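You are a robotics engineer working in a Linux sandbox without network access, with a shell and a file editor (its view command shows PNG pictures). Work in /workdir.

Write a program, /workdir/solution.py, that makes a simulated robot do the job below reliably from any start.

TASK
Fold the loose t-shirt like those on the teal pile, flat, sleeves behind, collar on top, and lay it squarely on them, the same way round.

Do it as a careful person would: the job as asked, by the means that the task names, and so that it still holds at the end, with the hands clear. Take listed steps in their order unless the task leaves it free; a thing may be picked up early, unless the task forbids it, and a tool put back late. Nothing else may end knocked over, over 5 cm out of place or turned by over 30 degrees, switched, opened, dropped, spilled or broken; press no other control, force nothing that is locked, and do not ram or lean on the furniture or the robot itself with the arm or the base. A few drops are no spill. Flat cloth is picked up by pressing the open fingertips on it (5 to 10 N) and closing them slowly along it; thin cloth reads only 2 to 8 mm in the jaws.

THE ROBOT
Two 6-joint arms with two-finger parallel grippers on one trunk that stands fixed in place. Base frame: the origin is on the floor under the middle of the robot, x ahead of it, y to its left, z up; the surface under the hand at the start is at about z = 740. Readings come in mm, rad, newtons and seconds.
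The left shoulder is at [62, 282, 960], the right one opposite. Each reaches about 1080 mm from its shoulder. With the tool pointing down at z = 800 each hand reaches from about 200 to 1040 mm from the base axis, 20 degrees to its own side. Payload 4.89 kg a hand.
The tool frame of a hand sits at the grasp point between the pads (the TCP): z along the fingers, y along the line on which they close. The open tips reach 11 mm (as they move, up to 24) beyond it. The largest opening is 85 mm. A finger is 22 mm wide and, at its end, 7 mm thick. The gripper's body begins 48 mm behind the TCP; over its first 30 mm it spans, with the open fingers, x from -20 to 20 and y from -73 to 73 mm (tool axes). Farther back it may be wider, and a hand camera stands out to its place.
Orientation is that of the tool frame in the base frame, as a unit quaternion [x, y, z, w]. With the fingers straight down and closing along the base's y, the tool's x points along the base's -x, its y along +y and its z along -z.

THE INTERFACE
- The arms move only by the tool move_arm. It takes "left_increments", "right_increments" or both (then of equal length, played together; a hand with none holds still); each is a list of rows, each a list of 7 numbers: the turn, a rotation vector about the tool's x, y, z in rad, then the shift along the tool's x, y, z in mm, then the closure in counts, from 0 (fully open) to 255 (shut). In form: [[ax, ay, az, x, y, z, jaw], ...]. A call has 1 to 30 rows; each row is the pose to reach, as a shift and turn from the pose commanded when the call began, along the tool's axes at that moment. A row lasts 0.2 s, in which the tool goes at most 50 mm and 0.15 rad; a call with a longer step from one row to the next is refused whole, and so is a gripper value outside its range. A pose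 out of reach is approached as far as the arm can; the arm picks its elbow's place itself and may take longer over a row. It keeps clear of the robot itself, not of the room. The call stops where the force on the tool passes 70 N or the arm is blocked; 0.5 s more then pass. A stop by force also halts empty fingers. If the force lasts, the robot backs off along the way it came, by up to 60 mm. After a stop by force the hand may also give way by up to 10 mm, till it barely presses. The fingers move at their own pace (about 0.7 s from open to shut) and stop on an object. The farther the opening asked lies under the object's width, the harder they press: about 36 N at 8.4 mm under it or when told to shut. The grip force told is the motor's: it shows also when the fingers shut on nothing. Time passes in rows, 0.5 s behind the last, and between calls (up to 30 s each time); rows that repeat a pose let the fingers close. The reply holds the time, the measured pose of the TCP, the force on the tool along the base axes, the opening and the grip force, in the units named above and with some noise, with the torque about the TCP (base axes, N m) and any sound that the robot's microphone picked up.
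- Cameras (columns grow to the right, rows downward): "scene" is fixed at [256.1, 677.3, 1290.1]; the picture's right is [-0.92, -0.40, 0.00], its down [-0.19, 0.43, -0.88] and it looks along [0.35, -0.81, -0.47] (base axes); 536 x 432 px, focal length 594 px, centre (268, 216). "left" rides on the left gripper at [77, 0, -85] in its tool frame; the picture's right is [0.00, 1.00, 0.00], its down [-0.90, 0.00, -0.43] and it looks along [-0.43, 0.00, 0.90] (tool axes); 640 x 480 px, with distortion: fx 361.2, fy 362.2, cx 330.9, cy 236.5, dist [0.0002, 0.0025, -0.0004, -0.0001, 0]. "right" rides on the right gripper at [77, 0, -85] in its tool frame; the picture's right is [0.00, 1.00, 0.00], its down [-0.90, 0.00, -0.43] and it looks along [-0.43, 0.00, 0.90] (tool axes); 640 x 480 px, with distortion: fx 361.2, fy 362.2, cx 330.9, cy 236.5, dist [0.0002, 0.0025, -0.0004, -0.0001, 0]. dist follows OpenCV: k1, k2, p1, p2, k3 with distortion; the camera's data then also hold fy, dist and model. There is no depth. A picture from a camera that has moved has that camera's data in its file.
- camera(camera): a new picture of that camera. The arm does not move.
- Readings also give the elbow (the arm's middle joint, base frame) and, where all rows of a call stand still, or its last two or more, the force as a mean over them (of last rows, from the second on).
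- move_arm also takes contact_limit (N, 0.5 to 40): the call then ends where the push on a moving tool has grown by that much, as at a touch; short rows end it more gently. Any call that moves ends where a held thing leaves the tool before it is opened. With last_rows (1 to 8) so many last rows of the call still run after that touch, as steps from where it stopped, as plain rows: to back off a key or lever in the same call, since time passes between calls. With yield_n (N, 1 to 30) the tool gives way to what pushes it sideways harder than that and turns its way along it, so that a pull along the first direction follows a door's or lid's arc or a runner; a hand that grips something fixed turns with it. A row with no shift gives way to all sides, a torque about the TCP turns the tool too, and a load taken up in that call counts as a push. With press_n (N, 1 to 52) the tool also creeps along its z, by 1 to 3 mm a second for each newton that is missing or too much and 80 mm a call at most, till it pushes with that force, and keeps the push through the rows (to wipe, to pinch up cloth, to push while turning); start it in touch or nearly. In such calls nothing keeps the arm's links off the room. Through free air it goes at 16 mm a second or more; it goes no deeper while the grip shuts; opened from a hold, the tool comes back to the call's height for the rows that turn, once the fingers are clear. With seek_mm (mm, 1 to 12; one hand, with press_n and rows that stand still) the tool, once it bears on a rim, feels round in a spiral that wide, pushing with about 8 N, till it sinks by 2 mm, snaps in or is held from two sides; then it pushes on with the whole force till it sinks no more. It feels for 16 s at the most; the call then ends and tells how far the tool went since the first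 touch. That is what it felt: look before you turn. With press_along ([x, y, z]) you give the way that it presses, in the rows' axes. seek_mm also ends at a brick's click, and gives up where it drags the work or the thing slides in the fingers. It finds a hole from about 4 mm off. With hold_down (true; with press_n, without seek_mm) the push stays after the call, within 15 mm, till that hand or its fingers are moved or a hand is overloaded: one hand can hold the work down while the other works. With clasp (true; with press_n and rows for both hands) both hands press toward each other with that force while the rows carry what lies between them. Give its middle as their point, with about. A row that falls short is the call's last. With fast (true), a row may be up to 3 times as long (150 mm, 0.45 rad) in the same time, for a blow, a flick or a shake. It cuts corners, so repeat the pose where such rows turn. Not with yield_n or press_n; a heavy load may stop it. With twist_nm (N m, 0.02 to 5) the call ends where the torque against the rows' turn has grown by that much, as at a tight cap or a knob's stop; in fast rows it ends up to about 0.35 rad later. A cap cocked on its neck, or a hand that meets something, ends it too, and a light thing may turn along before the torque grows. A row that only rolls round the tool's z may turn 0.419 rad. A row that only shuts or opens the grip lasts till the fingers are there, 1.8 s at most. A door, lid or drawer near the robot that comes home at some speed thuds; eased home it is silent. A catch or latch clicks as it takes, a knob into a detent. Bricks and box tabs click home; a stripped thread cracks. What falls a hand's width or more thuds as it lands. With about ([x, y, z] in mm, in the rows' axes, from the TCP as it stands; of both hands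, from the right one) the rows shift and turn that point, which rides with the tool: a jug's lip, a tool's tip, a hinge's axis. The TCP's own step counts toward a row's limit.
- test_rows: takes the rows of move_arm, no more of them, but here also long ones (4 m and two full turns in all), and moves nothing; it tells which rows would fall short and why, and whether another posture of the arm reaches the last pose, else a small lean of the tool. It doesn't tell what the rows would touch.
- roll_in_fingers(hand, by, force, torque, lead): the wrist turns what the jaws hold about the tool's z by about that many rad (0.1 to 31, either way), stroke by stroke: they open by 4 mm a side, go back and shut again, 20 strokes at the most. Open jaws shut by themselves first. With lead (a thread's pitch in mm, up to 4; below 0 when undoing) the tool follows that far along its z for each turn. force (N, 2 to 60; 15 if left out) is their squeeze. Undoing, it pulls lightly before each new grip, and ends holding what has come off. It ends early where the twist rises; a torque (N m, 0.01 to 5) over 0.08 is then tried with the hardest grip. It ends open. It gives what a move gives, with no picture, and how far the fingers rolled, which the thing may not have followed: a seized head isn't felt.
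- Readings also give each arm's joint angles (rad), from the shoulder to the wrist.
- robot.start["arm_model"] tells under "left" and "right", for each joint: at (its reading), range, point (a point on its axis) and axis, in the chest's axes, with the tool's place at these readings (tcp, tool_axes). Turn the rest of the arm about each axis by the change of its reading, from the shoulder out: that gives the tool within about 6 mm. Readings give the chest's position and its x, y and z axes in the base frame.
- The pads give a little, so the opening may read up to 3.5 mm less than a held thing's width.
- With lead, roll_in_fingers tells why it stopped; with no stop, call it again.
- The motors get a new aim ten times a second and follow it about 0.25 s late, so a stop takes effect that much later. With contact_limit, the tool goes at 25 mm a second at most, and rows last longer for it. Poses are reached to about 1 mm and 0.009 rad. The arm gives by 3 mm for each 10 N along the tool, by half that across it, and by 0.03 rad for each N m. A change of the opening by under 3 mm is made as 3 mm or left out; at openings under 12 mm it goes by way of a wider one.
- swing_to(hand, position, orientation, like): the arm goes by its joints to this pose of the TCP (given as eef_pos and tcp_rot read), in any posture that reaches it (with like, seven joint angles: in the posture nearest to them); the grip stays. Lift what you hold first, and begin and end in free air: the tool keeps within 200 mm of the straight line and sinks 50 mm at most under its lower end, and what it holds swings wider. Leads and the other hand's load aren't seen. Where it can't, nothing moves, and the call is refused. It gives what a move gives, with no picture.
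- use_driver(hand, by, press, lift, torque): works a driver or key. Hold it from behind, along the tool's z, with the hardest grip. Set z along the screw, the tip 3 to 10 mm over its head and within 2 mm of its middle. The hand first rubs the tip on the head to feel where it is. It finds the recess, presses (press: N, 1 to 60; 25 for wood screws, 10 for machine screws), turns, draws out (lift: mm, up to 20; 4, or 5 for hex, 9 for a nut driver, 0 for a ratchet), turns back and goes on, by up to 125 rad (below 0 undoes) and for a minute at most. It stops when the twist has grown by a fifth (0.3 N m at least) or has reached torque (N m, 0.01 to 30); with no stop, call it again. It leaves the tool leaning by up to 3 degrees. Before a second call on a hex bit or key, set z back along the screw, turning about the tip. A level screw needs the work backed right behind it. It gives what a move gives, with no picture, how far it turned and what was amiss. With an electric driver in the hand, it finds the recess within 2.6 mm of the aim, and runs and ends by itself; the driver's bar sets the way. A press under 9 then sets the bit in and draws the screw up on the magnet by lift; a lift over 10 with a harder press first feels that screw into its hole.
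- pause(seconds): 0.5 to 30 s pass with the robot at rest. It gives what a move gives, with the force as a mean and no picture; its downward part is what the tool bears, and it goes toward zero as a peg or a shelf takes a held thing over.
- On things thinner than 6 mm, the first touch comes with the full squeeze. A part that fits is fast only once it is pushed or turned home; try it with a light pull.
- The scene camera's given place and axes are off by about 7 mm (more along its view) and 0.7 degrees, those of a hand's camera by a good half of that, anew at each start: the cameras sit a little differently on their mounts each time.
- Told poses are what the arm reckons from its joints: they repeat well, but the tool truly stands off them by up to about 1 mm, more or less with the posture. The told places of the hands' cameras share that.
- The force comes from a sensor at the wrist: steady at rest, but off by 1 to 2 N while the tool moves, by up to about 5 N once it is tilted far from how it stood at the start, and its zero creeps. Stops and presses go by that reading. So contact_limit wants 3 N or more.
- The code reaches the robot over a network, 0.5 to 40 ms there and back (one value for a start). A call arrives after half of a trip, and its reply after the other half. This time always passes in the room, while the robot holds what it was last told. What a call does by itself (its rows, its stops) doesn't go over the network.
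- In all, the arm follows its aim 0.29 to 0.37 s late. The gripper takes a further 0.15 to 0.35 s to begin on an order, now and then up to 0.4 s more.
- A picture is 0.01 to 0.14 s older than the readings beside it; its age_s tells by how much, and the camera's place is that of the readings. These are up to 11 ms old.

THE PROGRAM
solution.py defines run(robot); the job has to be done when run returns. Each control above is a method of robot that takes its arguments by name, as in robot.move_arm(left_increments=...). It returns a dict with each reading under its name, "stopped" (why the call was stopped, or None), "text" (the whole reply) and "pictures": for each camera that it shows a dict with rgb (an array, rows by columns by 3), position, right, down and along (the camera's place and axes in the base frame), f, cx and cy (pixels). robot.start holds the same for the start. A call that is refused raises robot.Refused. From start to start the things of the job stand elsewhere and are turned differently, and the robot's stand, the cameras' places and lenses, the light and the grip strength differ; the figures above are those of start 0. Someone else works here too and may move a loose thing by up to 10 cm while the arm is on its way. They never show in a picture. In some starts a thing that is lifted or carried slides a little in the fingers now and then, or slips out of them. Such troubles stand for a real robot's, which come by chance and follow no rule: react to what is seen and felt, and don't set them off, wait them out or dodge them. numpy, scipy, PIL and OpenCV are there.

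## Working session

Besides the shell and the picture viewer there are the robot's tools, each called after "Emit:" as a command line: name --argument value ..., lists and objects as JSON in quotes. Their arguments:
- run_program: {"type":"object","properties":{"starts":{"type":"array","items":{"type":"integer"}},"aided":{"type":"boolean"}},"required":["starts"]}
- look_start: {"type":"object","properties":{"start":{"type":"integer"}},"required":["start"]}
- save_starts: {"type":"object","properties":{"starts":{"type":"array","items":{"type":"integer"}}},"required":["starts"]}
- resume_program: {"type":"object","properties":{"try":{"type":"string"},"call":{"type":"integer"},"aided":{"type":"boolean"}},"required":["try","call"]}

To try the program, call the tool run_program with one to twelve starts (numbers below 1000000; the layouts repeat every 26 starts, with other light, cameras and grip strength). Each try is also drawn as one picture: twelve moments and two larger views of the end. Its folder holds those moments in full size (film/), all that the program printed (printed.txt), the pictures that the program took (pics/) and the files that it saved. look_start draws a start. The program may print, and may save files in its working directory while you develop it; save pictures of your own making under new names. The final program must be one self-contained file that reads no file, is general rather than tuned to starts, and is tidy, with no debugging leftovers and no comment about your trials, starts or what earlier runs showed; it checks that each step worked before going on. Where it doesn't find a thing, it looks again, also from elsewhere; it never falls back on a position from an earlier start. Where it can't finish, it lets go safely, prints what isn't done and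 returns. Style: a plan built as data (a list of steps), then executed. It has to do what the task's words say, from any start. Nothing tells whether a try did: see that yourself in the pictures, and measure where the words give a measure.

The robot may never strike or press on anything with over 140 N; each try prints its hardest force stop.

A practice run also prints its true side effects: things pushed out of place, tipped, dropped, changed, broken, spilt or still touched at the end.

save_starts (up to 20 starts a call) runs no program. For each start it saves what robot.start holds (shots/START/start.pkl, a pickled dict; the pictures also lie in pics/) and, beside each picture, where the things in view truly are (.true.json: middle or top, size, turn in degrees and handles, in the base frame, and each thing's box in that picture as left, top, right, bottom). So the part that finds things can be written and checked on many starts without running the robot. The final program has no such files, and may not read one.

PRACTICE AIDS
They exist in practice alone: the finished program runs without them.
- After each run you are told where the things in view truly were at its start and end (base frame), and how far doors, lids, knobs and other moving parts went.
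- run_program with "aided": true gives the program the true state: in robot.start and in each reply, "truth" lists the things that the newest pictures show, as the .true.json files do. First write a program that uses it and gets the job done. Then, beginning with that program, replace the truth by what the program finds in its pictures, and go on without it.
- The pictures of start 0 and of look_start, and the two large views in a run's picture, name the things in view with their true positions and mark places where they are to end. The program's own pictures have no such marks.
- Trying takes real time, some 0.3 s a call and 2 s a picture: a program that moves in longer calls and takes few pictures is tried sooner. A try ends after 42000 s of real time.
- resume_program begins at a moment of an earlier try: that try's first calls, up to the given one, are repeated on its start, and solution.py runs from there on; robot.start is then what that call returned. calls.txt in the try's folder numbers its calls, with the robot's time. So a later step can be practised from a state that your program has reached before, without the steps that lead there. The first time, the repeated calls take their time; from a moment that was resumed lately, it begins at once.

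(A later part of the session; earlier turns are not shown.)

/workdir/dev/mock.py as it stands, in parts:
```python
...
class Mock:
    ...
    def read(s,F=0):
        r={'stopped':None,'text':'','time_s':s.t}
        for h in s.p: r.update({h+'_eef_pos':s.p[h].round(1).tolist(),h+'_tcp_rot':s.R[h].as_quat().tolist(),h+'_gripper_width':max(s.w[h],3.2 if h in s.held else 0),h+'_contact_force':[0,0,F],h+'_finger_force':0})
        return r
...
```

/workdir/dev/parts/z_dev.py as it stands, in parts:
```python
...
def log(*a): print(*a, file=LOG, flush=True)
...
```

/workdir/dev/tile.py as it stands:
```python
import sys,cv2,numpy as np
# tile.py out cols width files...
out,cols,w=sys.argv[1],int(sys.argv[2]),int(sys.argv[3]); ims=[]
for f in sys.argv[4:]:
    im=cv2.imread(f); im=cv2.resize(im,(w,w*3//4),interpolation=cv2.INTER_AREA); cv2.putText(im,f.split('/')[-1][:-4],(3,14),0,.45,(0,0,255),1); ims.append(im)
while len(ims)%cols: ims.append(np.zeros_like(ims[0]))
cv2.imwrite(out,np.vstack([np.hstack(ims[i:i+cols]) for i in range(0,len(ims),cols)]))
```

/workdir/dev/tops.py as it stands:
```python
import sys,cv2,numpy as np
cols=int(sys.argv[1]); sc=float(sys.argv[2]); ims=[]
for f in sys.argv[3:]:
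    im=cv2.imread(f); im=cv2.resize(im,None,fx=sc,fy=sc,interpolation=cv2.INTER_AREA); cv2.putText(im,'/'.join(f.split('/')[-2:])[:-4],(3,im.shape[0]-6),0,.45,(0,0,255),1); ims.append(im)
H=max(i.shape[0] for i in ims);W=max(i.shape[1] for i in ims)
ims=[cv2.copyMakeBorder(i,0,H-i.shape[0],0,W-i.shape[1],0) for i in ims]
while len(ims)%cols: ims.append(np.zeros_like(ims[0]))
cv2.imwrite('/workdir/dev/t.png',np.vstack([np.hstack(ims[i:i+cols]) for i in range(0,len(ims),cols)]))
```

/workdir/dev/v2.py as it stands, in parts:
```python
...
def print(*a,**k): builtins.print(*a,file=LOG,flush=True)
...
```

Emit:
run_program --starts '[0,1,2,3,4,5,6,7,8,9,10,11]' --aided true

```text
start 0: the program ran to its end; ended at 101 s after 92 calls; force stops 0; side effects: none; picture: runs/010_start0/film.png
truly, at the start (base frame, mm): teal t-shirt middle [540.0, 103.0, 742.0], its own corners (two of the hem, then the upper outer ends) [[310.0, -115.0, 742.0], [256.0, 246.0, 742.0], [625.0, 393.0, 743.0], [706.0, -150.0, 743.0]], the middle of its top edge [761.0, 136.0, 742.0], 100% lying open; folded teal t-shirt middle [463.0, -438.0, 771.0], turned -67.0 degrees; folded teal t-shirt middle [470.0, -429.0, 750.0], turned -69.0 degrees
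truly, at the end (base frame, mm): teal t-shirt middle [481.0, -444.0, 780.0], its own corners (two of the hem, then the upper outer ends) [[576.0, -364.0, 759.0], [596.0, -432.0, 754.0], [478.0, -494.0, 774.0], [457.0, -407.0, 802.0]], the middle of its top edge [569.0, -421.0, 759.0], 21% lying open; folded teal t-shirt middle [331.0, -480.0, 771.0], turned -71.0 degrees; folded teal t-shirt middle [375.0, -461.0, 750.0], turned -72.0 degrees

start 1: the program ran to its end; ended at 94 s after 90 calls; force stops 0; side effects: none; picture: runs/010_start1/film.png
truly, at the start (base frame, mm): teal t-shirt middle [591.0, 79.0, 742.0], its own corners (two of the hem, then the upper outer ends) [[312.0, -73.0, 742.0], [354.0, 289.0, 743.0], [748.0, 337.0, 743.0], [686.0, -208.0, 743.0]], the middle of its top edge [813.0, 54.0, 742.0], 100% lying open; folded teal t-shirt middle [416.0, -367.0, 771.0], turned -98.0 degrees; folded teal t-shirt middle [426.0, -371.0, 750.0], turned -100.0 degrees
truly, at the end (base frame, mm): teal t-shirt middle [442.0, -373.0, 785.0], its own corners (two of the hem, then the upper outer ends) [[558.0, -280.0, 747.0], [558.0, -432.0, 757.0], [413.0, -426.0, 771.0], [468.0, -326.0, 787.0]], the middle of its top edge [529.0, -361.0, 769.0], 22% lying open; folded teal t-shirt middle [401.0, -365.0, 750.0], turned -102.0 degrees; folded teal t-shirt middle [294.0, -332.0, 771.0], turned -107.0 degrees

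start 2: the program ran to its end; ended at 98 s after 93 calls; force stops 0; side effects: none; picture: runs/010_start2/film.png
truly, at the start (base frame, mm): teal t-shirt middle [659.0, 122.0, 742.0], its own corners (two of the hem, then the upper outer ends) [[383.0, -35.0, 742.0], [418.0, 328.0, 742.0], [812.0, 383.0, 743.0], [759.0, -163.0, 743.0]], the middle of its top edge [882.0, 101.0, 742.0], 100% lying open; folded teal t-shirt middle [592.0, -379.0, 771.0], turned -103.0 degrees; folded teal t-shirt middle [601.0, -381.0, 750.0], turned -105.0 degrees
truly, at the end (base frame, mm): teal t-shirt middle [597.0, -385.0, 767.0], its own corners (two of the hem, then the upper outer ends) [[727.0, -335.0, 755.0], [708.0, -454.0, 756.0], [597.0, -366.0, 776.0], [559.0, -379.0, 772.0]], the middle of its top edge [714.0, -398.0, 747.0], 25% lying open; folded teal t-shirt middle [478.0, -312.0, 750.0], turned -108.0 degrees; folded teal t-shirt middle [421.0, -279.0, 771.0], turned -105.0 degrees

start 3: the program ran to its end; ended at 124 s after 126 calls; force stops 0; side effects: none; picture: runs/010_start3/film.png
truly, at the start (base frame, mm): teal t-shirt middle [497.0, -31.0, 742.0], its own corners (two of the hem, then the upper outer ends) [[224.0, -192.0, 742.0], [252.0, 171.0, 742.0], [645.0, 233.0, 743.0], [602.0, -314.0, 743.0]], the middle of its top edge [720.0, -48.0, 742.0], 100% lying open; folded teal t-shirt middle [499.0, -508.0, 771.0], turned -112.0 degrees; folded teal t-shirt middle [509.0, -505.0, 750.0], turned -114.0 degrees
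truly, at the end (base frame, mm): teal t-shirt middle [502.0, -542.0, 782.0], its own corners (two of the hem, then the upper outer ends) [[646.0, -575.0, 755.0], [570.0, -679.0, 755.0], [541.0, -517.0, 792.0], [517.0, -504.0, 784.0]], the middle of its top edge [559.0, -595.0, 767.0], 29% lying open; folded teal t-shirt middle [491.0, -491.0, 750.0], turned -118.0 degrees; folded teal t-shirt middle [424.0, -425.0, 771.0], turned -136.0 degrees; square tray middle [671.0, 655.0, 751.0], turned -90.0 degrees

start 4: the program ran to its end; ended at 94 s after 93 calls; force stops 0; side effects: none; picture: runs/010_start4/film.png
truly, at the start (base frame, mm): teal t-shirt middle [490.0, 96.0, 742.0], its own corners (two of the hem, then the upper outer ends) [[239.0, -99.0, 742.0], [222.0, 265.0, 742.0], [604.0, 376.0, 743.0], [630.0, -172.0, 743.0]], the middle of its top edge [714.0, 106.0, 742.0], 100% lying open; folded teal t-shirt middle [380.0, -396.0, 771.0], turned -83.0 degrees; folded teal t-shirt middle [392.0, -386.0, 750.0], turned -86.0 degrees
truly, at the end (base frame, mm): teal t-shirt middle [399.0, -401.0, 793.0], its own corners (two of the hem, then the upper outer ends) [[515.0, -321.0, 753.0], [514.0, -397.0, 772.0], [411.0, -355.0, 815.0], [410.0, -367.0, 804.0]], the middle of its top edge [386.0, -402.0, 826.0], 21% lying open; folded teal t-shirt middle [382.0, -386.0, 750.0], turned -85.0 degrees; folded teal t-shirt middle [283.0, -406.0, 771.0], turned -81.0 degrees

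start 5: the program ran to its end; ended at 111 s after 109 calls; force stops 0; side effects: none; picture: runs/010_start5/film.png
truly, at the start (base frame, mm): teal t-shirt middle [547.0, -29.0, 742.0], its own corners (two of the hem, then the upper outer ends) [[271.0, -186.0, 742.0], [306.0, 177.0, 742.0], [699.0, 232.0, 743.0], [647.0, -314.0, 743.0]], the middle of its top edge [770.0, -50.0, 742.0], 100% lying open; folded teal t-shirt middle [431.0, -449.0, 771.0], turned -78.0 degrees; folded teal t-shirt middle [442.0, -436.0, 750.0], turned -80.0 degrees
truly, at the end (base frame, mm): teal t-shirt middle [445.0, -453.0, 782.0], its own corners (two of the hem, then the upper outer ends) [[512.0, -333.0, 755.0], [557.0, -434.0, 757.0], [458.0, -411.0, 811.0], [456.0, -423.0, 765.0]], the middle of its top edge [467.0, -444.0, 813.0], 20% lying open; folded teal t-shirt middle [305.0, -469.0, 771.0], turned -80.0 degrees; folded teal t-shirt middle [328.0, -456.0, 750.0], turned -82.0 degrees; square tray middle [721.0, 655.0, 751.0], turned -90.0 degrees

start 6: the program ran to its end; ended at 93 s after 91 calls; force stops 0; side effects: none; picture: runs/010_start6/film.png
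truly, at the start (base frame, mm): teal t-shirt middle [531.0, 20.0, 742.0], its own corners (two of the hem, then the upper outer ends) [[277.0, -170.0, 742.0], [266.0, 194.0, 742.0], [649.0, 299.0, 743.0], [666.0, -250.0, 743.0]], the middle of its top edge [755.0, 27.0, 742.0], 100% lying open; folded teal t-shirt middle [510.0, -477.0, 771.0], turned -73.0 degrees; folded teal t-shirt middle [520.0, -464.0, 750.0], turned -75.0 degrees
truly, at the end (base frame, mm): teal t-shirt middle [518.0, -472.0, 791.0], its own corners (two of the hem, then the upper outer ends) [[625.0, -350.0, 756.0], [655.0, -427.0, 757.0], [456.0, -484.0, 791.0], [426.0, -470.0, 808.0]], the middle of its top edge [595.0, -449.0, 781.0], 24% lying open; folded teal t-shirt middle [417.0, -487.0, 771.0], turned -73.0 degrees; folded teal t-shirt middle [475.0, -469.0, 750.0], turned -73.0 degrees

start 7: the program ran to its end; ended at 114 s after 108 calls; force stops 0; side effects: none; picture: runs/010_start7/film.png
truly, at the start (base frame, mm): teal t-shirt middle [613.0, -5.0, 742.0], its own corners (two of the hem, then the upper outer ends) [[355.0, -189.0, 742.0], [352.0, 176.0, 743.0], [738.0, 270.0, 743.0], [742.0, -278.0, 743.0]], the middle of its top edge [837.0, -3.0, 742.0], 100% lying open; folded teal t-shirt middle [439.0, -443.0, 771.0], turned -106.0 degrees; folded teal t-shirt middle [449.0, -444.0, 750.0], turned -109.0 degrees
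truly, at the end (base frame, mm): teal t-shirt middle [453.0, -465.0, 788.0], its own corners (two of the hem, then the upper outer ends) [[593.0, -461.0, 754.0], [559.0, -552.0, 756.0], [455.0, -508.0, 766.0], [473.0, -411.0, 790.0]], the middle of its top edge [437.0, -473.0, 806.0], 26% lying open; folded teal t-shirt middle [430.0, -433.0, 750.0], turned -109.0 degrees; folded teal t-shirt middle [348.0, -389.0, 771.0], turned -116.0 degrees

start 8: the program ran to its end; ended at 100 s after 92 calls; force stops 0; side effects: none; picture: runs/010_start8/film.png
truly, at the start (base frame, mm): teal t-shirt middle [643.0, 125.0, 742.0], its own corners (two of the hem, then the upper outer ends) [[404.0, -84.0, 742.0], [365.0, 279.0, 743.0], [740.0, 411.0, 743.0], [798.0, -134.0, 743.0]], the middle of its top edge [866.0, 149.0, 742.0], 100% lying open; folded teal t-shirt middle [507.0, -329.0, 771.0], turned -94.0 degrees; folded teal t-shirt middle [516.0, -330.0, 750.0], turned -97.0 degrees
truly, at the end (base frame, mm): teal t-shirt middle [522.0, -340.0, 770.0], its own corners (two of the hem, then the upper outer ends) [[640.0, -304.0, 756.0], [623.0, -393.0, 758.0], [540.0, -313.0, 760.0], [521.0, -277.0, 773.0]], the middle of its top edge [612.0, -349.0, 756.0], 22% lying open; folded teal t-shirt middle [347.0, -290.0, 771.0], turned -92.0 degrees; folded teal t-shirt middle [386.0, -298.0, 722.0], turned -96.0 degrees

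start 9: the program ran to its end; ended at 102 s after 93 calls; force stops 0; side effects: none; picture: runs/010_start9/film.png
truly, at the start (base frame, mm): teal t-shirt middle [623.0, 97.0, 742.0], its own corners (two of the hem, then the upper outer ends) [[332.0, -31.0, 742.0], [404.0, 327.0, 742.0], [801.0, 341.0, 743.0], [694.0, -197.0, 743.0]], the middle of its top edge [842.0, 53.0, 742.0], 100% lying open; folded teal t-shirt middle [579.0, -391.0, 771.0], turned -85.0 degrees; folded teal t-shirt middle [591.0, -382.0, 750.0], turned -87.0 degrees
truly, at the end (base frame, mm): teal t-shirt middle [587.0, -396.0, 769.0], its own corners (two of the hem, then the upper outer ends) [[688.0, -308.0, 752.0], [711.0, -429.0, 754.0], [593.0, -361.0, 771.0], [588.0, -338.0, 776.0]], the middle of its top edge [655.0, -349.0, 756.0], 24% lying open; folded teal t-shirt middle [407.0, -385.0, 771.0], turned -85.0 degrees; folded teal t-shirt middle [440.0, -384.0, 750.0], turned -88.0 degrees

start 10: the program ran to its end; ended at 101 s after 91 calls; force stops 0; side effects: none; picture: runs/010_start10/film.png
truly, at the start (base frame, mm): teal t-shirt middle [482.0, -89.0, 742.0], its own corners (two of the hem, then the upper outer ends) [[219.0, -267.0, 742.0], [226.0, 98.0, 742.0], [614.0, 183.0, 743.0], [604.0, -366.0, 743.0]], the middle of its top edge [706.0, -93.0, 742.0], 100% lying open; folded teal t-shirt middle [404.0, -559.0, 771.0], turned -92.0 degrees; folded teal t-shirt middle [413.0, -557.0, 750.0], turned -94.0 degrees
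truly, at the end (base frame, mm): teal t-shirt middle [412.0, -572.0, 792.0], its own corners (two of the hem, then the upper outer ends) [[515.0, -457.0, 758.0], [539.0, -588.0, 757.0], [333.0, -586.0, 811.0], [387.0, -542.0, 791.0]], the middle of its top edge [475.0, -554.0, 796.0], 21% lying open; folded teal t-shirt middle [386.0, -555.0, 750.0], turned -95.0 degrees; folded teal t-shirt middle [287.0, -552.0, 771.0], turned -93.0 degrees; square tray middle [671.0, 605.0, 751.0], turned -90.0 degrees

start 11: the program ran to its end; ended at 112 s after 108 calls; force stops 0; side effects: none; picture: runs/010_start11/film.png
truly, at the start (base frame, mm): teal t-shirt middle [568.0, 101.0, 742.0], its own corners (two of the hem, then the upper outer ends) [[314.0, -89.0, 742.0], [303.0, 275.0, 742.0], [686.0, 380.0, 743.0], [703.0, -169.0, 743.0]], the middle of its top edge [792.0, 108.0, 742.0], 100% lying open; folded teal t-shirt middle [568.0, -345.0, 771.0], turned -87.0 degrees; folded teal t-shirt middle [578.0, -339.0, 750.0], turned -90.0 degrees
truly, at the end (base frame, mm): teal t-shirt middle [579.0, -354.0, 787.0], its own corners (two of the hem, then the upper outer ends) [[665.0, -249.0, 760.0], [686.0, -361.0, 757.0], [604.0, -309.0, 810.0], [589.0, -321.0, 803.0]], the middle of its top edge [646.0, -331.0, 804.0], 20% lying open; folded teal t-shirt middle [508.0, -343.0, 750.0], turned -92.0 degrees; folded teal t-shirt middle [443.0, -345.0, 771.0], turned -90.0 degrees
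```

```bash
cd /workdir; cat runs/010_start0/log.txt | cut -c1-220; python3 dev/tops.py 6 1 $(for s in 0 1 2 3 4 5 6 7 8 9 10 11; do echo runs/010_start$s/end.png; done); cp dev/t.png dev/t1.png;  python3 dev/tops.py 6 1 $(for s in 0 1 2 3 4 5 6 7 8 9 10 11; do ls -v runs/010_start$s/look*.png | tail -1; done); cp dev/t.png dev/t2.png; python3 dev/tops.py 6 1 $(for s in 0 1 2 3 4 5 6 7 8 9 10 11; do ls -v runs/010_start$s/look*.png | tail -2 | head -1; done)
```

```text
variant (22, 5) (26, 6) 0 | 16 (32, 18) 30 0 | 25 45 22 (44, 6)
find the shirt t=0.0  
   [280.6  66.2] 8.3 [  0.  182.3 294.7 182.9 279.9 220.5 384.4 286.  455.4 163.5 498.6  51.1 489.7  32.  485.4   0. ]
   TRUE own [[3, -184, 2], [2, 181, 2], [388, 273, 3], [389, -276, 3]] neck [485, -1, 2] top 7.0 box [[2, 181], [3, -184], [389, -276], [388, 273]] open 1.0
   real 28
find the pile t=6.0  
   [ 462.6 -439.5] 23.4 [238.6 210.   33. ] wall -691.5040803574879
   TRUE own [[-11, 358, 2], [83, 711, 2], [480, 699, 3], [338, 169, 3]] neck [502, 410, 2] top 7.0 box [[83, 711], [-11, 358], [338, 169], [480, 699]] open 1.0
   TRUE pile [1, 1, 31] -0.4
   real 19
fold the left side in t=11.6  
   mismatch 0.00
   mismatch 0.00
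   press 3  t=19.8 L[583. 353. 766.] Fz6.2 w22.1 g0.3 R[278. 231. 766.] Fz8.8 w26.9 g0.6 
   press 6  t=21.7 L[589. 346. 766.] Fz5.1 w4.0 g4.0 R[280. 220. 766.] Fz4.1 w1.6 g35.4 
   move 3  t=23.6 L[594. 310. 826.] Fz-0.3 w1.9 g36.3 R[282. 205. 789.] Fz-0.4 w1.6 g36.2 
   move 9  t=26.1 L[623. 114. 781.] Fz-0.7 w1.9 g35.8 R[293. 132. 781.] Fz0.3 w1.6 g35.7 
   TRUE own [[0, -179, 2], [2, 69, 18], [360, 56, 27], [387, -271, 2]] neck [483, 4, 2] top 32.0 box [[2, 115], [0, -179], [387, -271], [477, 99]] open 0.82
   sides [-177.2  115.2] [-178.8  115.3] [-175.8  113.8] [-253.8  110.8] [-172.8  104.8] ends [  1.7 483.2] [  1.8 489.2] [  1.7 480.3] [  1.8 495.2] [  1.8 478.7]
   real 645
fold the right side in t=32.7  
   mismatch 0.00
   mismatch 0.00
   press 3  t=39.4 R[ 648. -118.  766.] Fz6.5 w22.4 g0.1 L[323. -88. 766.] Fz8.9 w25.9 g0.9 
   press 6  t=41.3 R[ 652. -109.  766.] Fz6.0 w3.5 g10.9 L[321. -78. 766.] Fz5.6 w2.9 g36.1 
   move 3  t=42.7 R[647. -74. 827.] Fz0.6 w3.5 g10.2 L[318. -62. 790.] Fz0.1 w2.9 g36.1 
   move 9  t=45.2 R[619. 122. 784.] Fz1.2 w3.2 g8.3 L[309.  11. 785.] Fz1.1 w2.9 g35.8 
   TRUE own [[8, -64, 25], [4, 62, 17], [361, 56, 26], [394, 9, 27]] neck [483, -4, 2] top 35.0 box [[2, 108], [2, -104], [477, -99], [478, 92]] open 0.57
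   sides [-103.8  109.3] [-112.8  107.8] [-114.2  107.8] [-111.2  106.3] [-102.2   97.3] ends [  0.3 481.8] [  0.3 495.3] [  3.3 480.3] [  3.3 492.3] [ -1.2 481.8]
   real 551
fold the collar end onto the hem t=52.2  
   mismatch 0.01
   mismatch 0.01
   press 3  t=57.3 L[708. 215. 768.] Fz5.0 w32.0 g0.6 R[710.  46. 769.] Fz1.4 w32.3 g0.1 
   press 3  t=58.6 L[708. 215. 768.] Fz5.5 w32.0 g0.1 R[710.  46. 768.] Fz4.4 w32.3 g0.9 
   press 6  t=60.4 L[694. 213. 768.] Fz6.4 w6.1 g3.6 R[698.  45. 768.] Fz6.1 w4.8 g6.0 
   move 3  t=62.4 L[667. 210. 834.] Fz-0.2 w2.9 g35.5 R[672.  40. 828.] Fz0.1 w1.9 g35.8 
   move 15  t=66.2 L[321. 162. 789.] Fz0.8 w2.9 g35.6 R[363.  -0. 789.] Fz2.6 w1.9 g35.8 
   real 730
lay the shirt on the pile t=70.1  
   TRUE own [[-232, -51, 28], [-237, 67, 17], [-96, 61, 9], [-87, -45, 13]] neck [-123, 17, 35] top 62.0 box [[-238, 114], [-239, -103], [-13, -113], [-23, 113]] open 0.29
   sides [-106.8  118.3] [-109.7  115.3] [-111.2   97.2] ends [-236.2   -9.7] [-236.2   -6.7] [-236.2   -3.7] [-236.2   -6.7] [-237.7   -8.2]
   mismatch 0.00
   press 3  t=78.6 R[489. 101. 769.] Fz3.1 w44.8 g1.0 
   press 3  t=79.9 R[489. 102. 768.] Fz7.1 w45.1 g1.8 
   press 6  t=81.8 R[470.  99. 770.] Fz7.0 w6.1 g25.3 
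   move 18  t=86.1 R[ 763. -292.  787.] Fz0.2 w5.6 g23.3 
   move 12  t=89.2 R[ 662. -423.  843.] Fz-0.6 w5.1 g21.8 
   move 8  t=91.6 R[ 526. -414.  834.] Fz0.7 w5.1 g21.4 
   move 5  t=93.3 R[ 399. -466.  820.] Fz3.1 w5.1 g21.5 
   real 1542
check the pile t=96.7  
   TRUE own [[134, 24, 19], [125, -46, 14], [-8, -56, 34], [8, 32, 62]] neck [105, -25, 19] top 86.0 box [[-74, 28], [-89, -98], [133, -94], [135, 72]] open 0.21
   TRUE pile [-137, 15, 31] -4.4
   real 15
```

View /workdir/dev/t1.png

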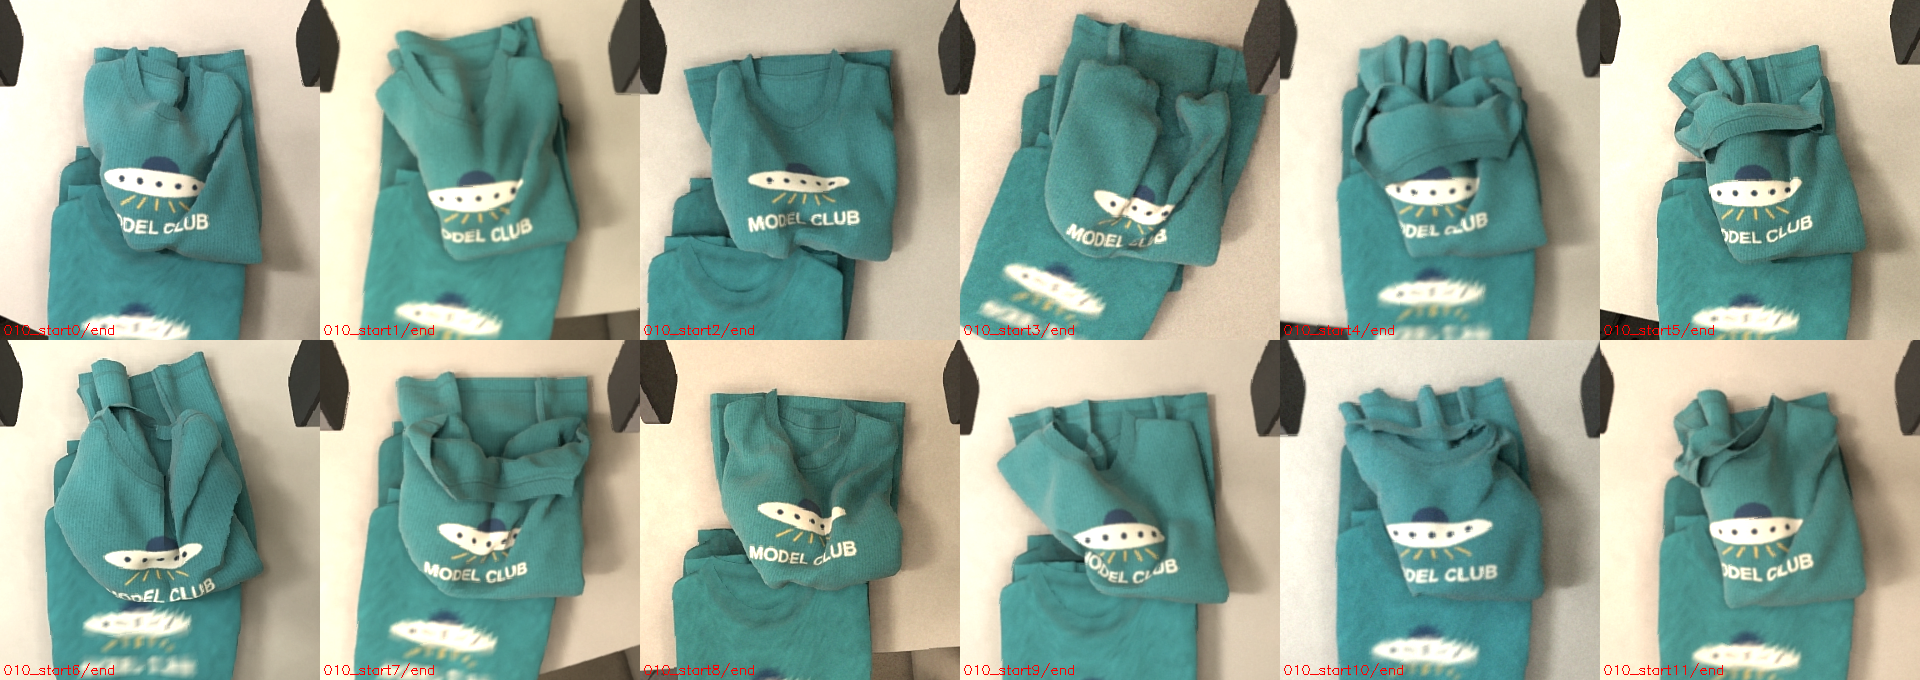

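View /workdir/dev/t2.png

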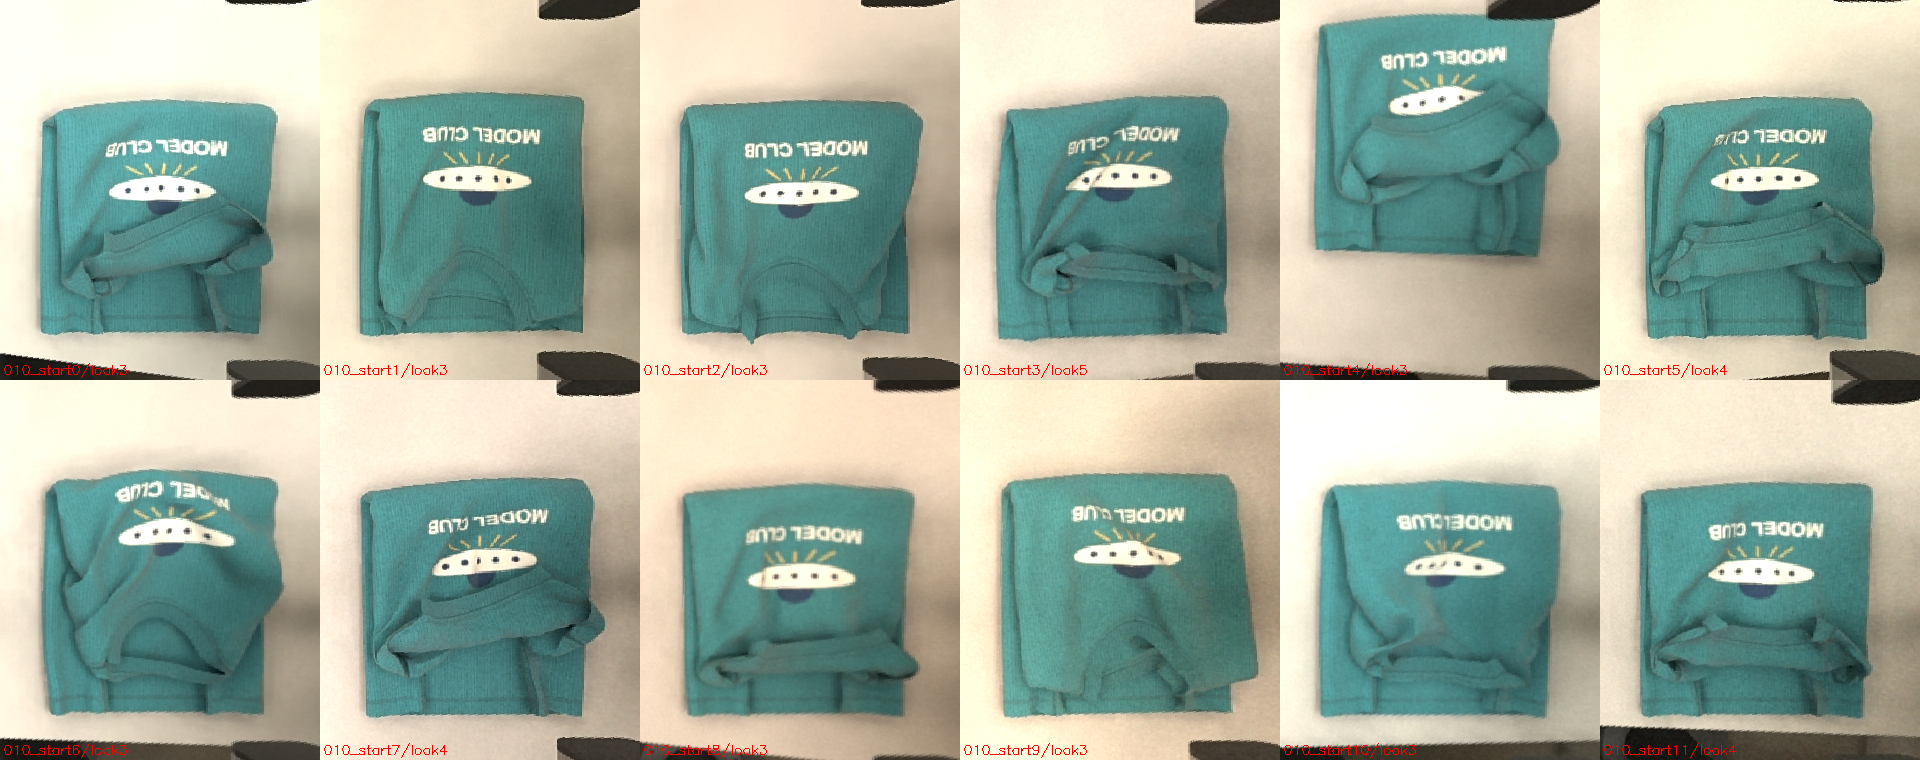

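View /workdir/dev/t.png

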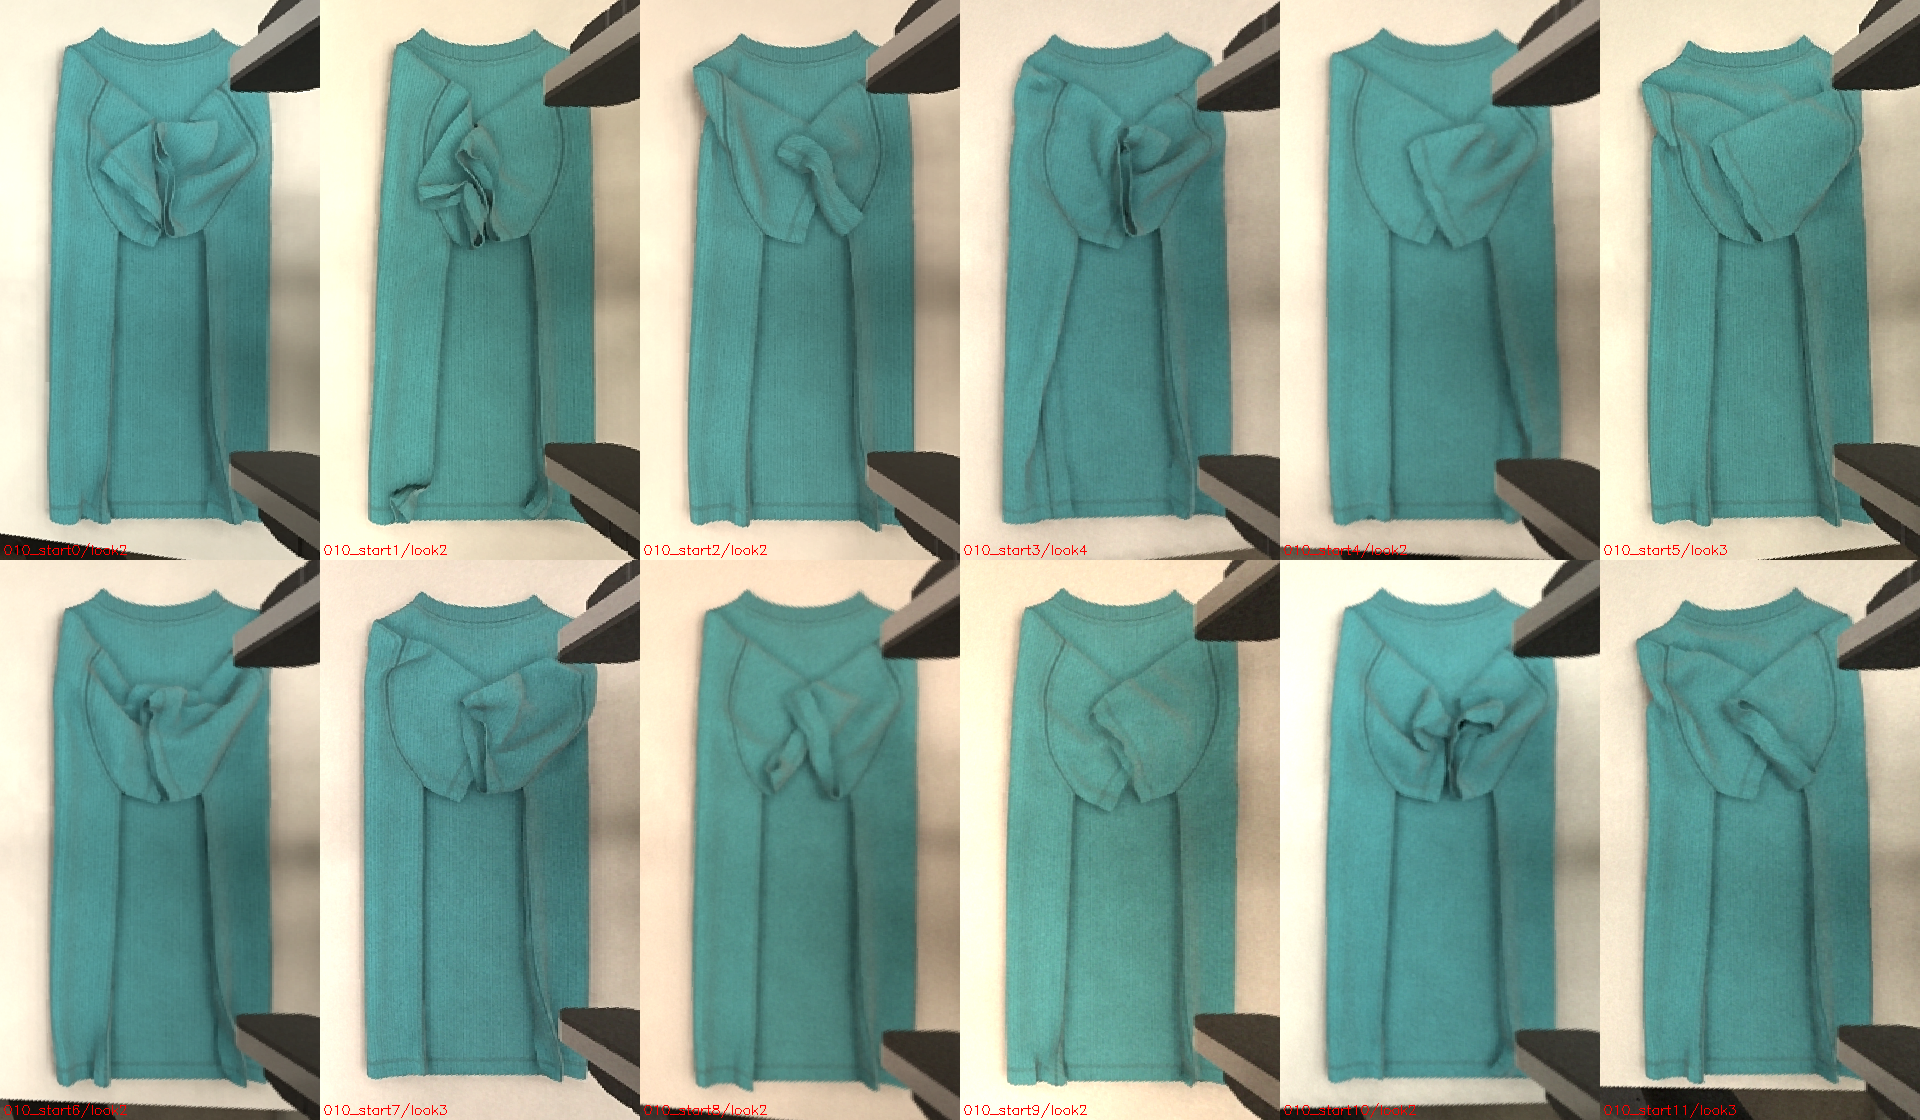

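```bash
cd /workdir && cat > dev/brief.py <<'EOF'
import sys,re,glob
run=sys.argv[1]
for d in sorted(glob.glob(f'/workdir/runs/{run}_start*'),key=lambda x:int(x.split('start')[1])):
    out=[]; L=open(d+'/log.txt').read().split('\n'); prev=''
    for l in L:
        w=' '.join(f'{a}{b}/{float(c):.0f}' for a,b,c in re.findall(r'([LR])\[[^\]]*\] Fz\S+ w(\S+) g(\S+)',l))
        if l.startswith('variant'): out.append(l[8:].replace(', ',','))
        elif l.startswith(('fold','lay','check','smooth')): out.append('\n   '+l.split(' t=')[0][5:16]+':')
        elif 'NOT ARRIVED' in l: out.append('!NA('+w+')')
        elif l.startswith('   move') : out.append('>'+w if not prev.startswith('   move') or not L[L.index(l)+1].startswith('   move') else '')
        elif l.startswith('   no:'): out.append('x')
        elif 'TRUE own' in l and len(out)>1: out.append('top'+re.search(r'top (\d+)',l).group(1))
        elif 'mismatch' in l and float(l.split()[1])>.08: out.append('mm'+l.split()[1])
        elif l.startswith('   #'): out.append(l[4:])
        prev=l
    print(d.split('start')[1],re.sub(' +',' ',' '.join(out)).replace('\n ',' ||' if len(sys.argv)<3 else '\n   '))
EOF
python3 dev/brief.py 010; grep -h -A1 "find the pile" runs/010_start*/log.txt | grep wall | cut -c1-70 | tr '\n' ' '; grep -h "TRUE pile" runs/010_start*/log.txt | awk 'NR%2==1' | tr '\n' ' '; grep -h "no:" runs/010_start*/log.txt | cut -c1-150 | sort | uniq -c | sort -rn | head -12
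```

```text
0 (22,5) (26,6) 0 | 16 (32,18) 30 0 | 25 45 22 (44,6)  ||the left si: >L1.9/36 R1.6/36 >L1.9/36 R1.6/36 top32  ||the right s: >R3.5/10 L2.9/36 >R3.2/8 L2.9/36 top35  ||the collar : >L2.9/36 R1.9/36 >L2.9/36 R1.9/36  ||he shirt on: top62 >R5.6/23 >R5.1/22  ||the pile: top86
1 (20,4) (24,5) 0 | 24 (32,8) 30 0 | 25 45 22 (34,4)  ||the left si: >L2.9/8 R1.5/27 >L2.5/7 R1.5/27 top44  ||the right s: >R3.2/10 L3.2/5 >R2.9/9 L2.9/5 top42  ||the collar : >L2.5/6 R2.1/27 >L2.5/6 R2.1/27  ||he shirt on: top37 >R3.2/27 >R3.6/27  ||the pile: top84
2 (24,7) (28,7) 0 | 40 (26,8) 30 0 | 25 30 18 (44,6)  ||the left si: >L4.4/4 R3.2/35 >L4.4/3 R3.2/35 top33  ||the right s: x >L3.2/35 R3.6/35 >L3.2/35 R3.2/34 top34  ||the collar : >L2.8/35 R2.4/34 >L2.4/35 R2.4/34  ||he shirt on: top40 >R6.0/17 >R5.2/35  ||the pile: top76
3 (22,5) (26,6) 0 | 14 (26,12) 30 0 | 25 30 18 (34,4)  ||the left si: >L3.6/7 R1.9/45 >L3.1/6 R1.9/45 top41  ||the right s: >R4.0/6 L2.4/45 >R3.6/6 L1.9/45 top43  ||the collar : >L2.4/45 R0.0/25 >L2.4/44 R0.0/26 top42 >L2.9/45 R1.2/45 >L2.9/45 R1.2/45 top42 >L3.1/44 R1.9/45 >L3.1/45 R1.6/44  ||he shirt on: top66 >R2.9/45 >R2.9/44  ||the pile: top81
4 (20,4) (24,5) 0 | 16 (32,18) 30 35 | 45 60 25 (44,6)  ||the left si: >L3.6/2 R2.4/21 >L1.9/21 R1.9/21 top19  ||the right s: >R3.6/4 L1.7/21 >R3.1/4 L1.7/20 top31  ||the collar : x x >L5.5/3 R3.1/21 >L5.3/3 R2.9/21  ||he shirt on: top56 x >R6.0/13 >R5.5/21  ||the pile: top93
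5 (24,7) (28,7) 0 | 24 (32,8) 30 35 | 45 60 25 (34,4)  ||the left si: >L3.9/12 R4.5/5 >L3.6/10 R4.5/5 top34  ||the right s: >R3.9/12 L3.6/32 >R3.6/12 L3.3/31 top34  ||the collar : >L3.9/8 R0.9/0 >L3.9/8 R0.9/0 top28 >L5.7/5 R2.4/32 >L5.7/4 R2.4/31  ||he shirt on: top59 >R5.7/5 >R5.7/5  ||the pile: top85
6 (22,5) (26,6) 30 | 40 (26,8) 30 35 | 25 45 22 (44,6)  ||the left si: >L2.9/23 R3.5/23 >L2.9/22 R3.5/23 top32  ||the right s: >R3.3/23 L3.3/19 >R2.9/22 L3.3/19 top37  ||the collar : >L2.0/23 R2.0/23 >L2.0/23 R1.5/23  ||he shirt on: top61 mm0.13 >R7.7/13 >R7.3/12  ||the pile: top90
7 (20,4) (24,5) 30 | 14 (26,12) 30 35 | 25 45 22 (34,4)  ||the left si: >L4.3/3 R1.6/30 >L2.3/30 R1.6/30 top20  ||the right s: >R2.0/10 L4.0/10 >R2.0/10 L4.0/10 top40  ||the collar : >L2.9/29 R0.4/30 >L2.9/30 R0.4/29 top36 >L3.6/30 R3.2/30 >L3.6/30 R3.2/30  ||he shirt on: top62 >R3.6/30 >R3.6/30  ||the pile: top105
8 (24,7) (28,7) 30 | 16 (32,18) 0 35 | 25 30 18 (44,6)  ||the left si: >L4.3/4 R3.9/14 >L3.9/4 R3.9/13 top30  ||the right s: x >L3.9/6 R4.3/4 >L3.9/6 R4.3/4 top34  ||the collar : >L5.1/3 R2.7/22 >L5.1/4 R2.7/22  ||he shirt on: top59 >R6.2/12 >R6.2/11  ||the pile: top80
9 (22,5) (26,6) 30 | 24 (32,8) 0 35 | 25 30 18 (34,4)  ||the left si: >L3.6/21 R2.3/15 >L3.2/21 R2.0/15 top21  ||the right s: x >L2.0/20 R5.6/3 >L2.0/21 R5.2/2 top26  ||the collar : >L2.9/2 R2.3/21 >L2.9/2 R2.3/21  ||he shirt on: top38 >R4.0/21 >R4.0/22  ||the pile: top77
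10 (20,4) (24,5) 30 | 40 (26,8) 0 35 | 45 60 25 (44,6)  ||the left si: >L1.9/22 R1.9/22 >L1.9/22 R1.9/22 top41  ||the right s: >R2.7/3 L3.2/7 >R1.9/21 L2.7/6 top51  ||the collar : >L1.9/22 R2.7/22 >L1.9/22 R2.7/22  ||he shirt on: top53 >R7.3/18 >R5.9/16  ||the pile: top93
11 (24,7) (28,7) 30 | 14 (26,12) 0 35 | 45 60 25 (34,4)  ||the left si: >L3.0/38 R4.6/6 >L3.0/38 R4.6/6 top33  ||the right s: >R3.4/13 L3.0/38 >R3.4/13 L3.0/38 top32  ||the collar : >L4.2/11 R0.4/0 >L4.2/11 R0.4/0 top36 >L4.2/10 R2.7/8 >L4.2/11 R2.7/9  ||he shirt on: top64 >R6.1/10 >R4.9/39  ||the pile: top87
   [ 462.6 -439.5] 23.4 [238.6 210.   33. ] wall -691.5040803574879    [ 418.2 -367.7] -7.1 [239.7 207.1  35. ] wall -689.722650946502    [ 404.9 -562. ] -1.1 [241.5 213.   35. ] wall -842.0129626002331    [ 568.2 -345.6] 2.4 [235.3 209.3  33. ] wall -639.5978567836871    [ 591.6 -378.9] -12.8 [236.3 210.1  31. ] wall -638.8804804966816    [ 496.5 -508. ] -21.8 [232.1 205.6  37. ] wall -787.9946177034071    [ 382.8 -396.1] 7.1 [240.8 208.5  31. ] wall -688.0958782792922    [ 431.4 -449.6] 11.9 [238.5 208.5  33. ] wall -791.6473086123651    [ 508.4 -478. ] 16.7 [231.1 207.1  39. ] wall -740.0042190589667    [ 438.8 -443.7] -17.1 [237.1 210.   33. ] wall -737.7395016837927    [ 507.7 -330.3] -4.5 [235.3 208.6  33. ] wall -642.2756000061796    [ 579.2 -391.7] 4.9 [237.9 211.5  29. ] wall -691.7074163797948    TRUE pile [1, 1, 31] -0.4    TRUE pile [-2, 0, 31] -0.9    TRUE pile [-1, 3, 31] -0.9    TRUE pile [0, 1, 31] 0.6    TRUE pile [0, 0, 31] -0.2    TRUE pile [2, 1, 31] -0.2    TRUE pile [-3, 0, 31] -0.1    TRUE pile [0, 1, 31] 0.1    TRUE pile [2, 1, 31] 0.3    TRUE pile [0, 1, 31] 1.1    TRUE pile [-1, 1, 31] 0.5    TRUE pile [0, 1, 31] 0.1       1    no: right hand would fall short: row 7, 8, 9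 (row 7: joint 3 at its end (1 is at the shoulder); short by 51.0 mm and 0.227 rad; no clear posture
      1    no: right hand would fall short: row 7, 8, 9 (row 7: joint 3 at its end (1 is at the shoulder); short by 31.0 mm and 0.122 rad; no clear posture
      1    no: right hand would fall short: row 18, 19 (row 18: the arm would meet the robot's body; short by 5.0 mm and 0.0 rad; another posture of the ar
      1    no: left hand would fall short: row 9, 10, 11 (row 9: the arm would meet the robot's body; short by 21.0 mm and 0.035 rad; another posture of th
      1    no: left hand would fall short: row 7, 8, 9 (row 7: joint 6 at its end (1 is at the shoulder); short by 4.0 mm and 0.035 rad; another posture of
      1    no: left hand would fall short: row 11 (row 11: the arm would meet the robot's body; short by 4.0 mm and 0.0 rad; another posture of the arm rea
```

```bash
cd /workdir && ls runs/010_start1/pics/*.png | tail -22 | xargs -n1 basename | tr '\n' ' '; python3 dev/tile.py dev/t.png 5 384 $(for s in 1 2 9; do ls runs/010_start$s/pics/*right.png | tail -4 | head -1;  ls runs/010_start$s/pics/*scene.png | tail -5 | head -3; ls runs/010_start$s/pics/*left.png | tail -3 | head -1; done)
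```

```text
052_right.png 053_scene.png 056_left.png 057_right.png 067_left.png 068_right.png 071_left.png 072_right.png 073_scene.png 076_right.png 084_scene.png 085_left.png 087_scene.png 088_left.png 090_scene.png 091_left.png 093_scene.png 094_left.png 097_right.png 101_right.png 102_right.png 103_scene.png 
```

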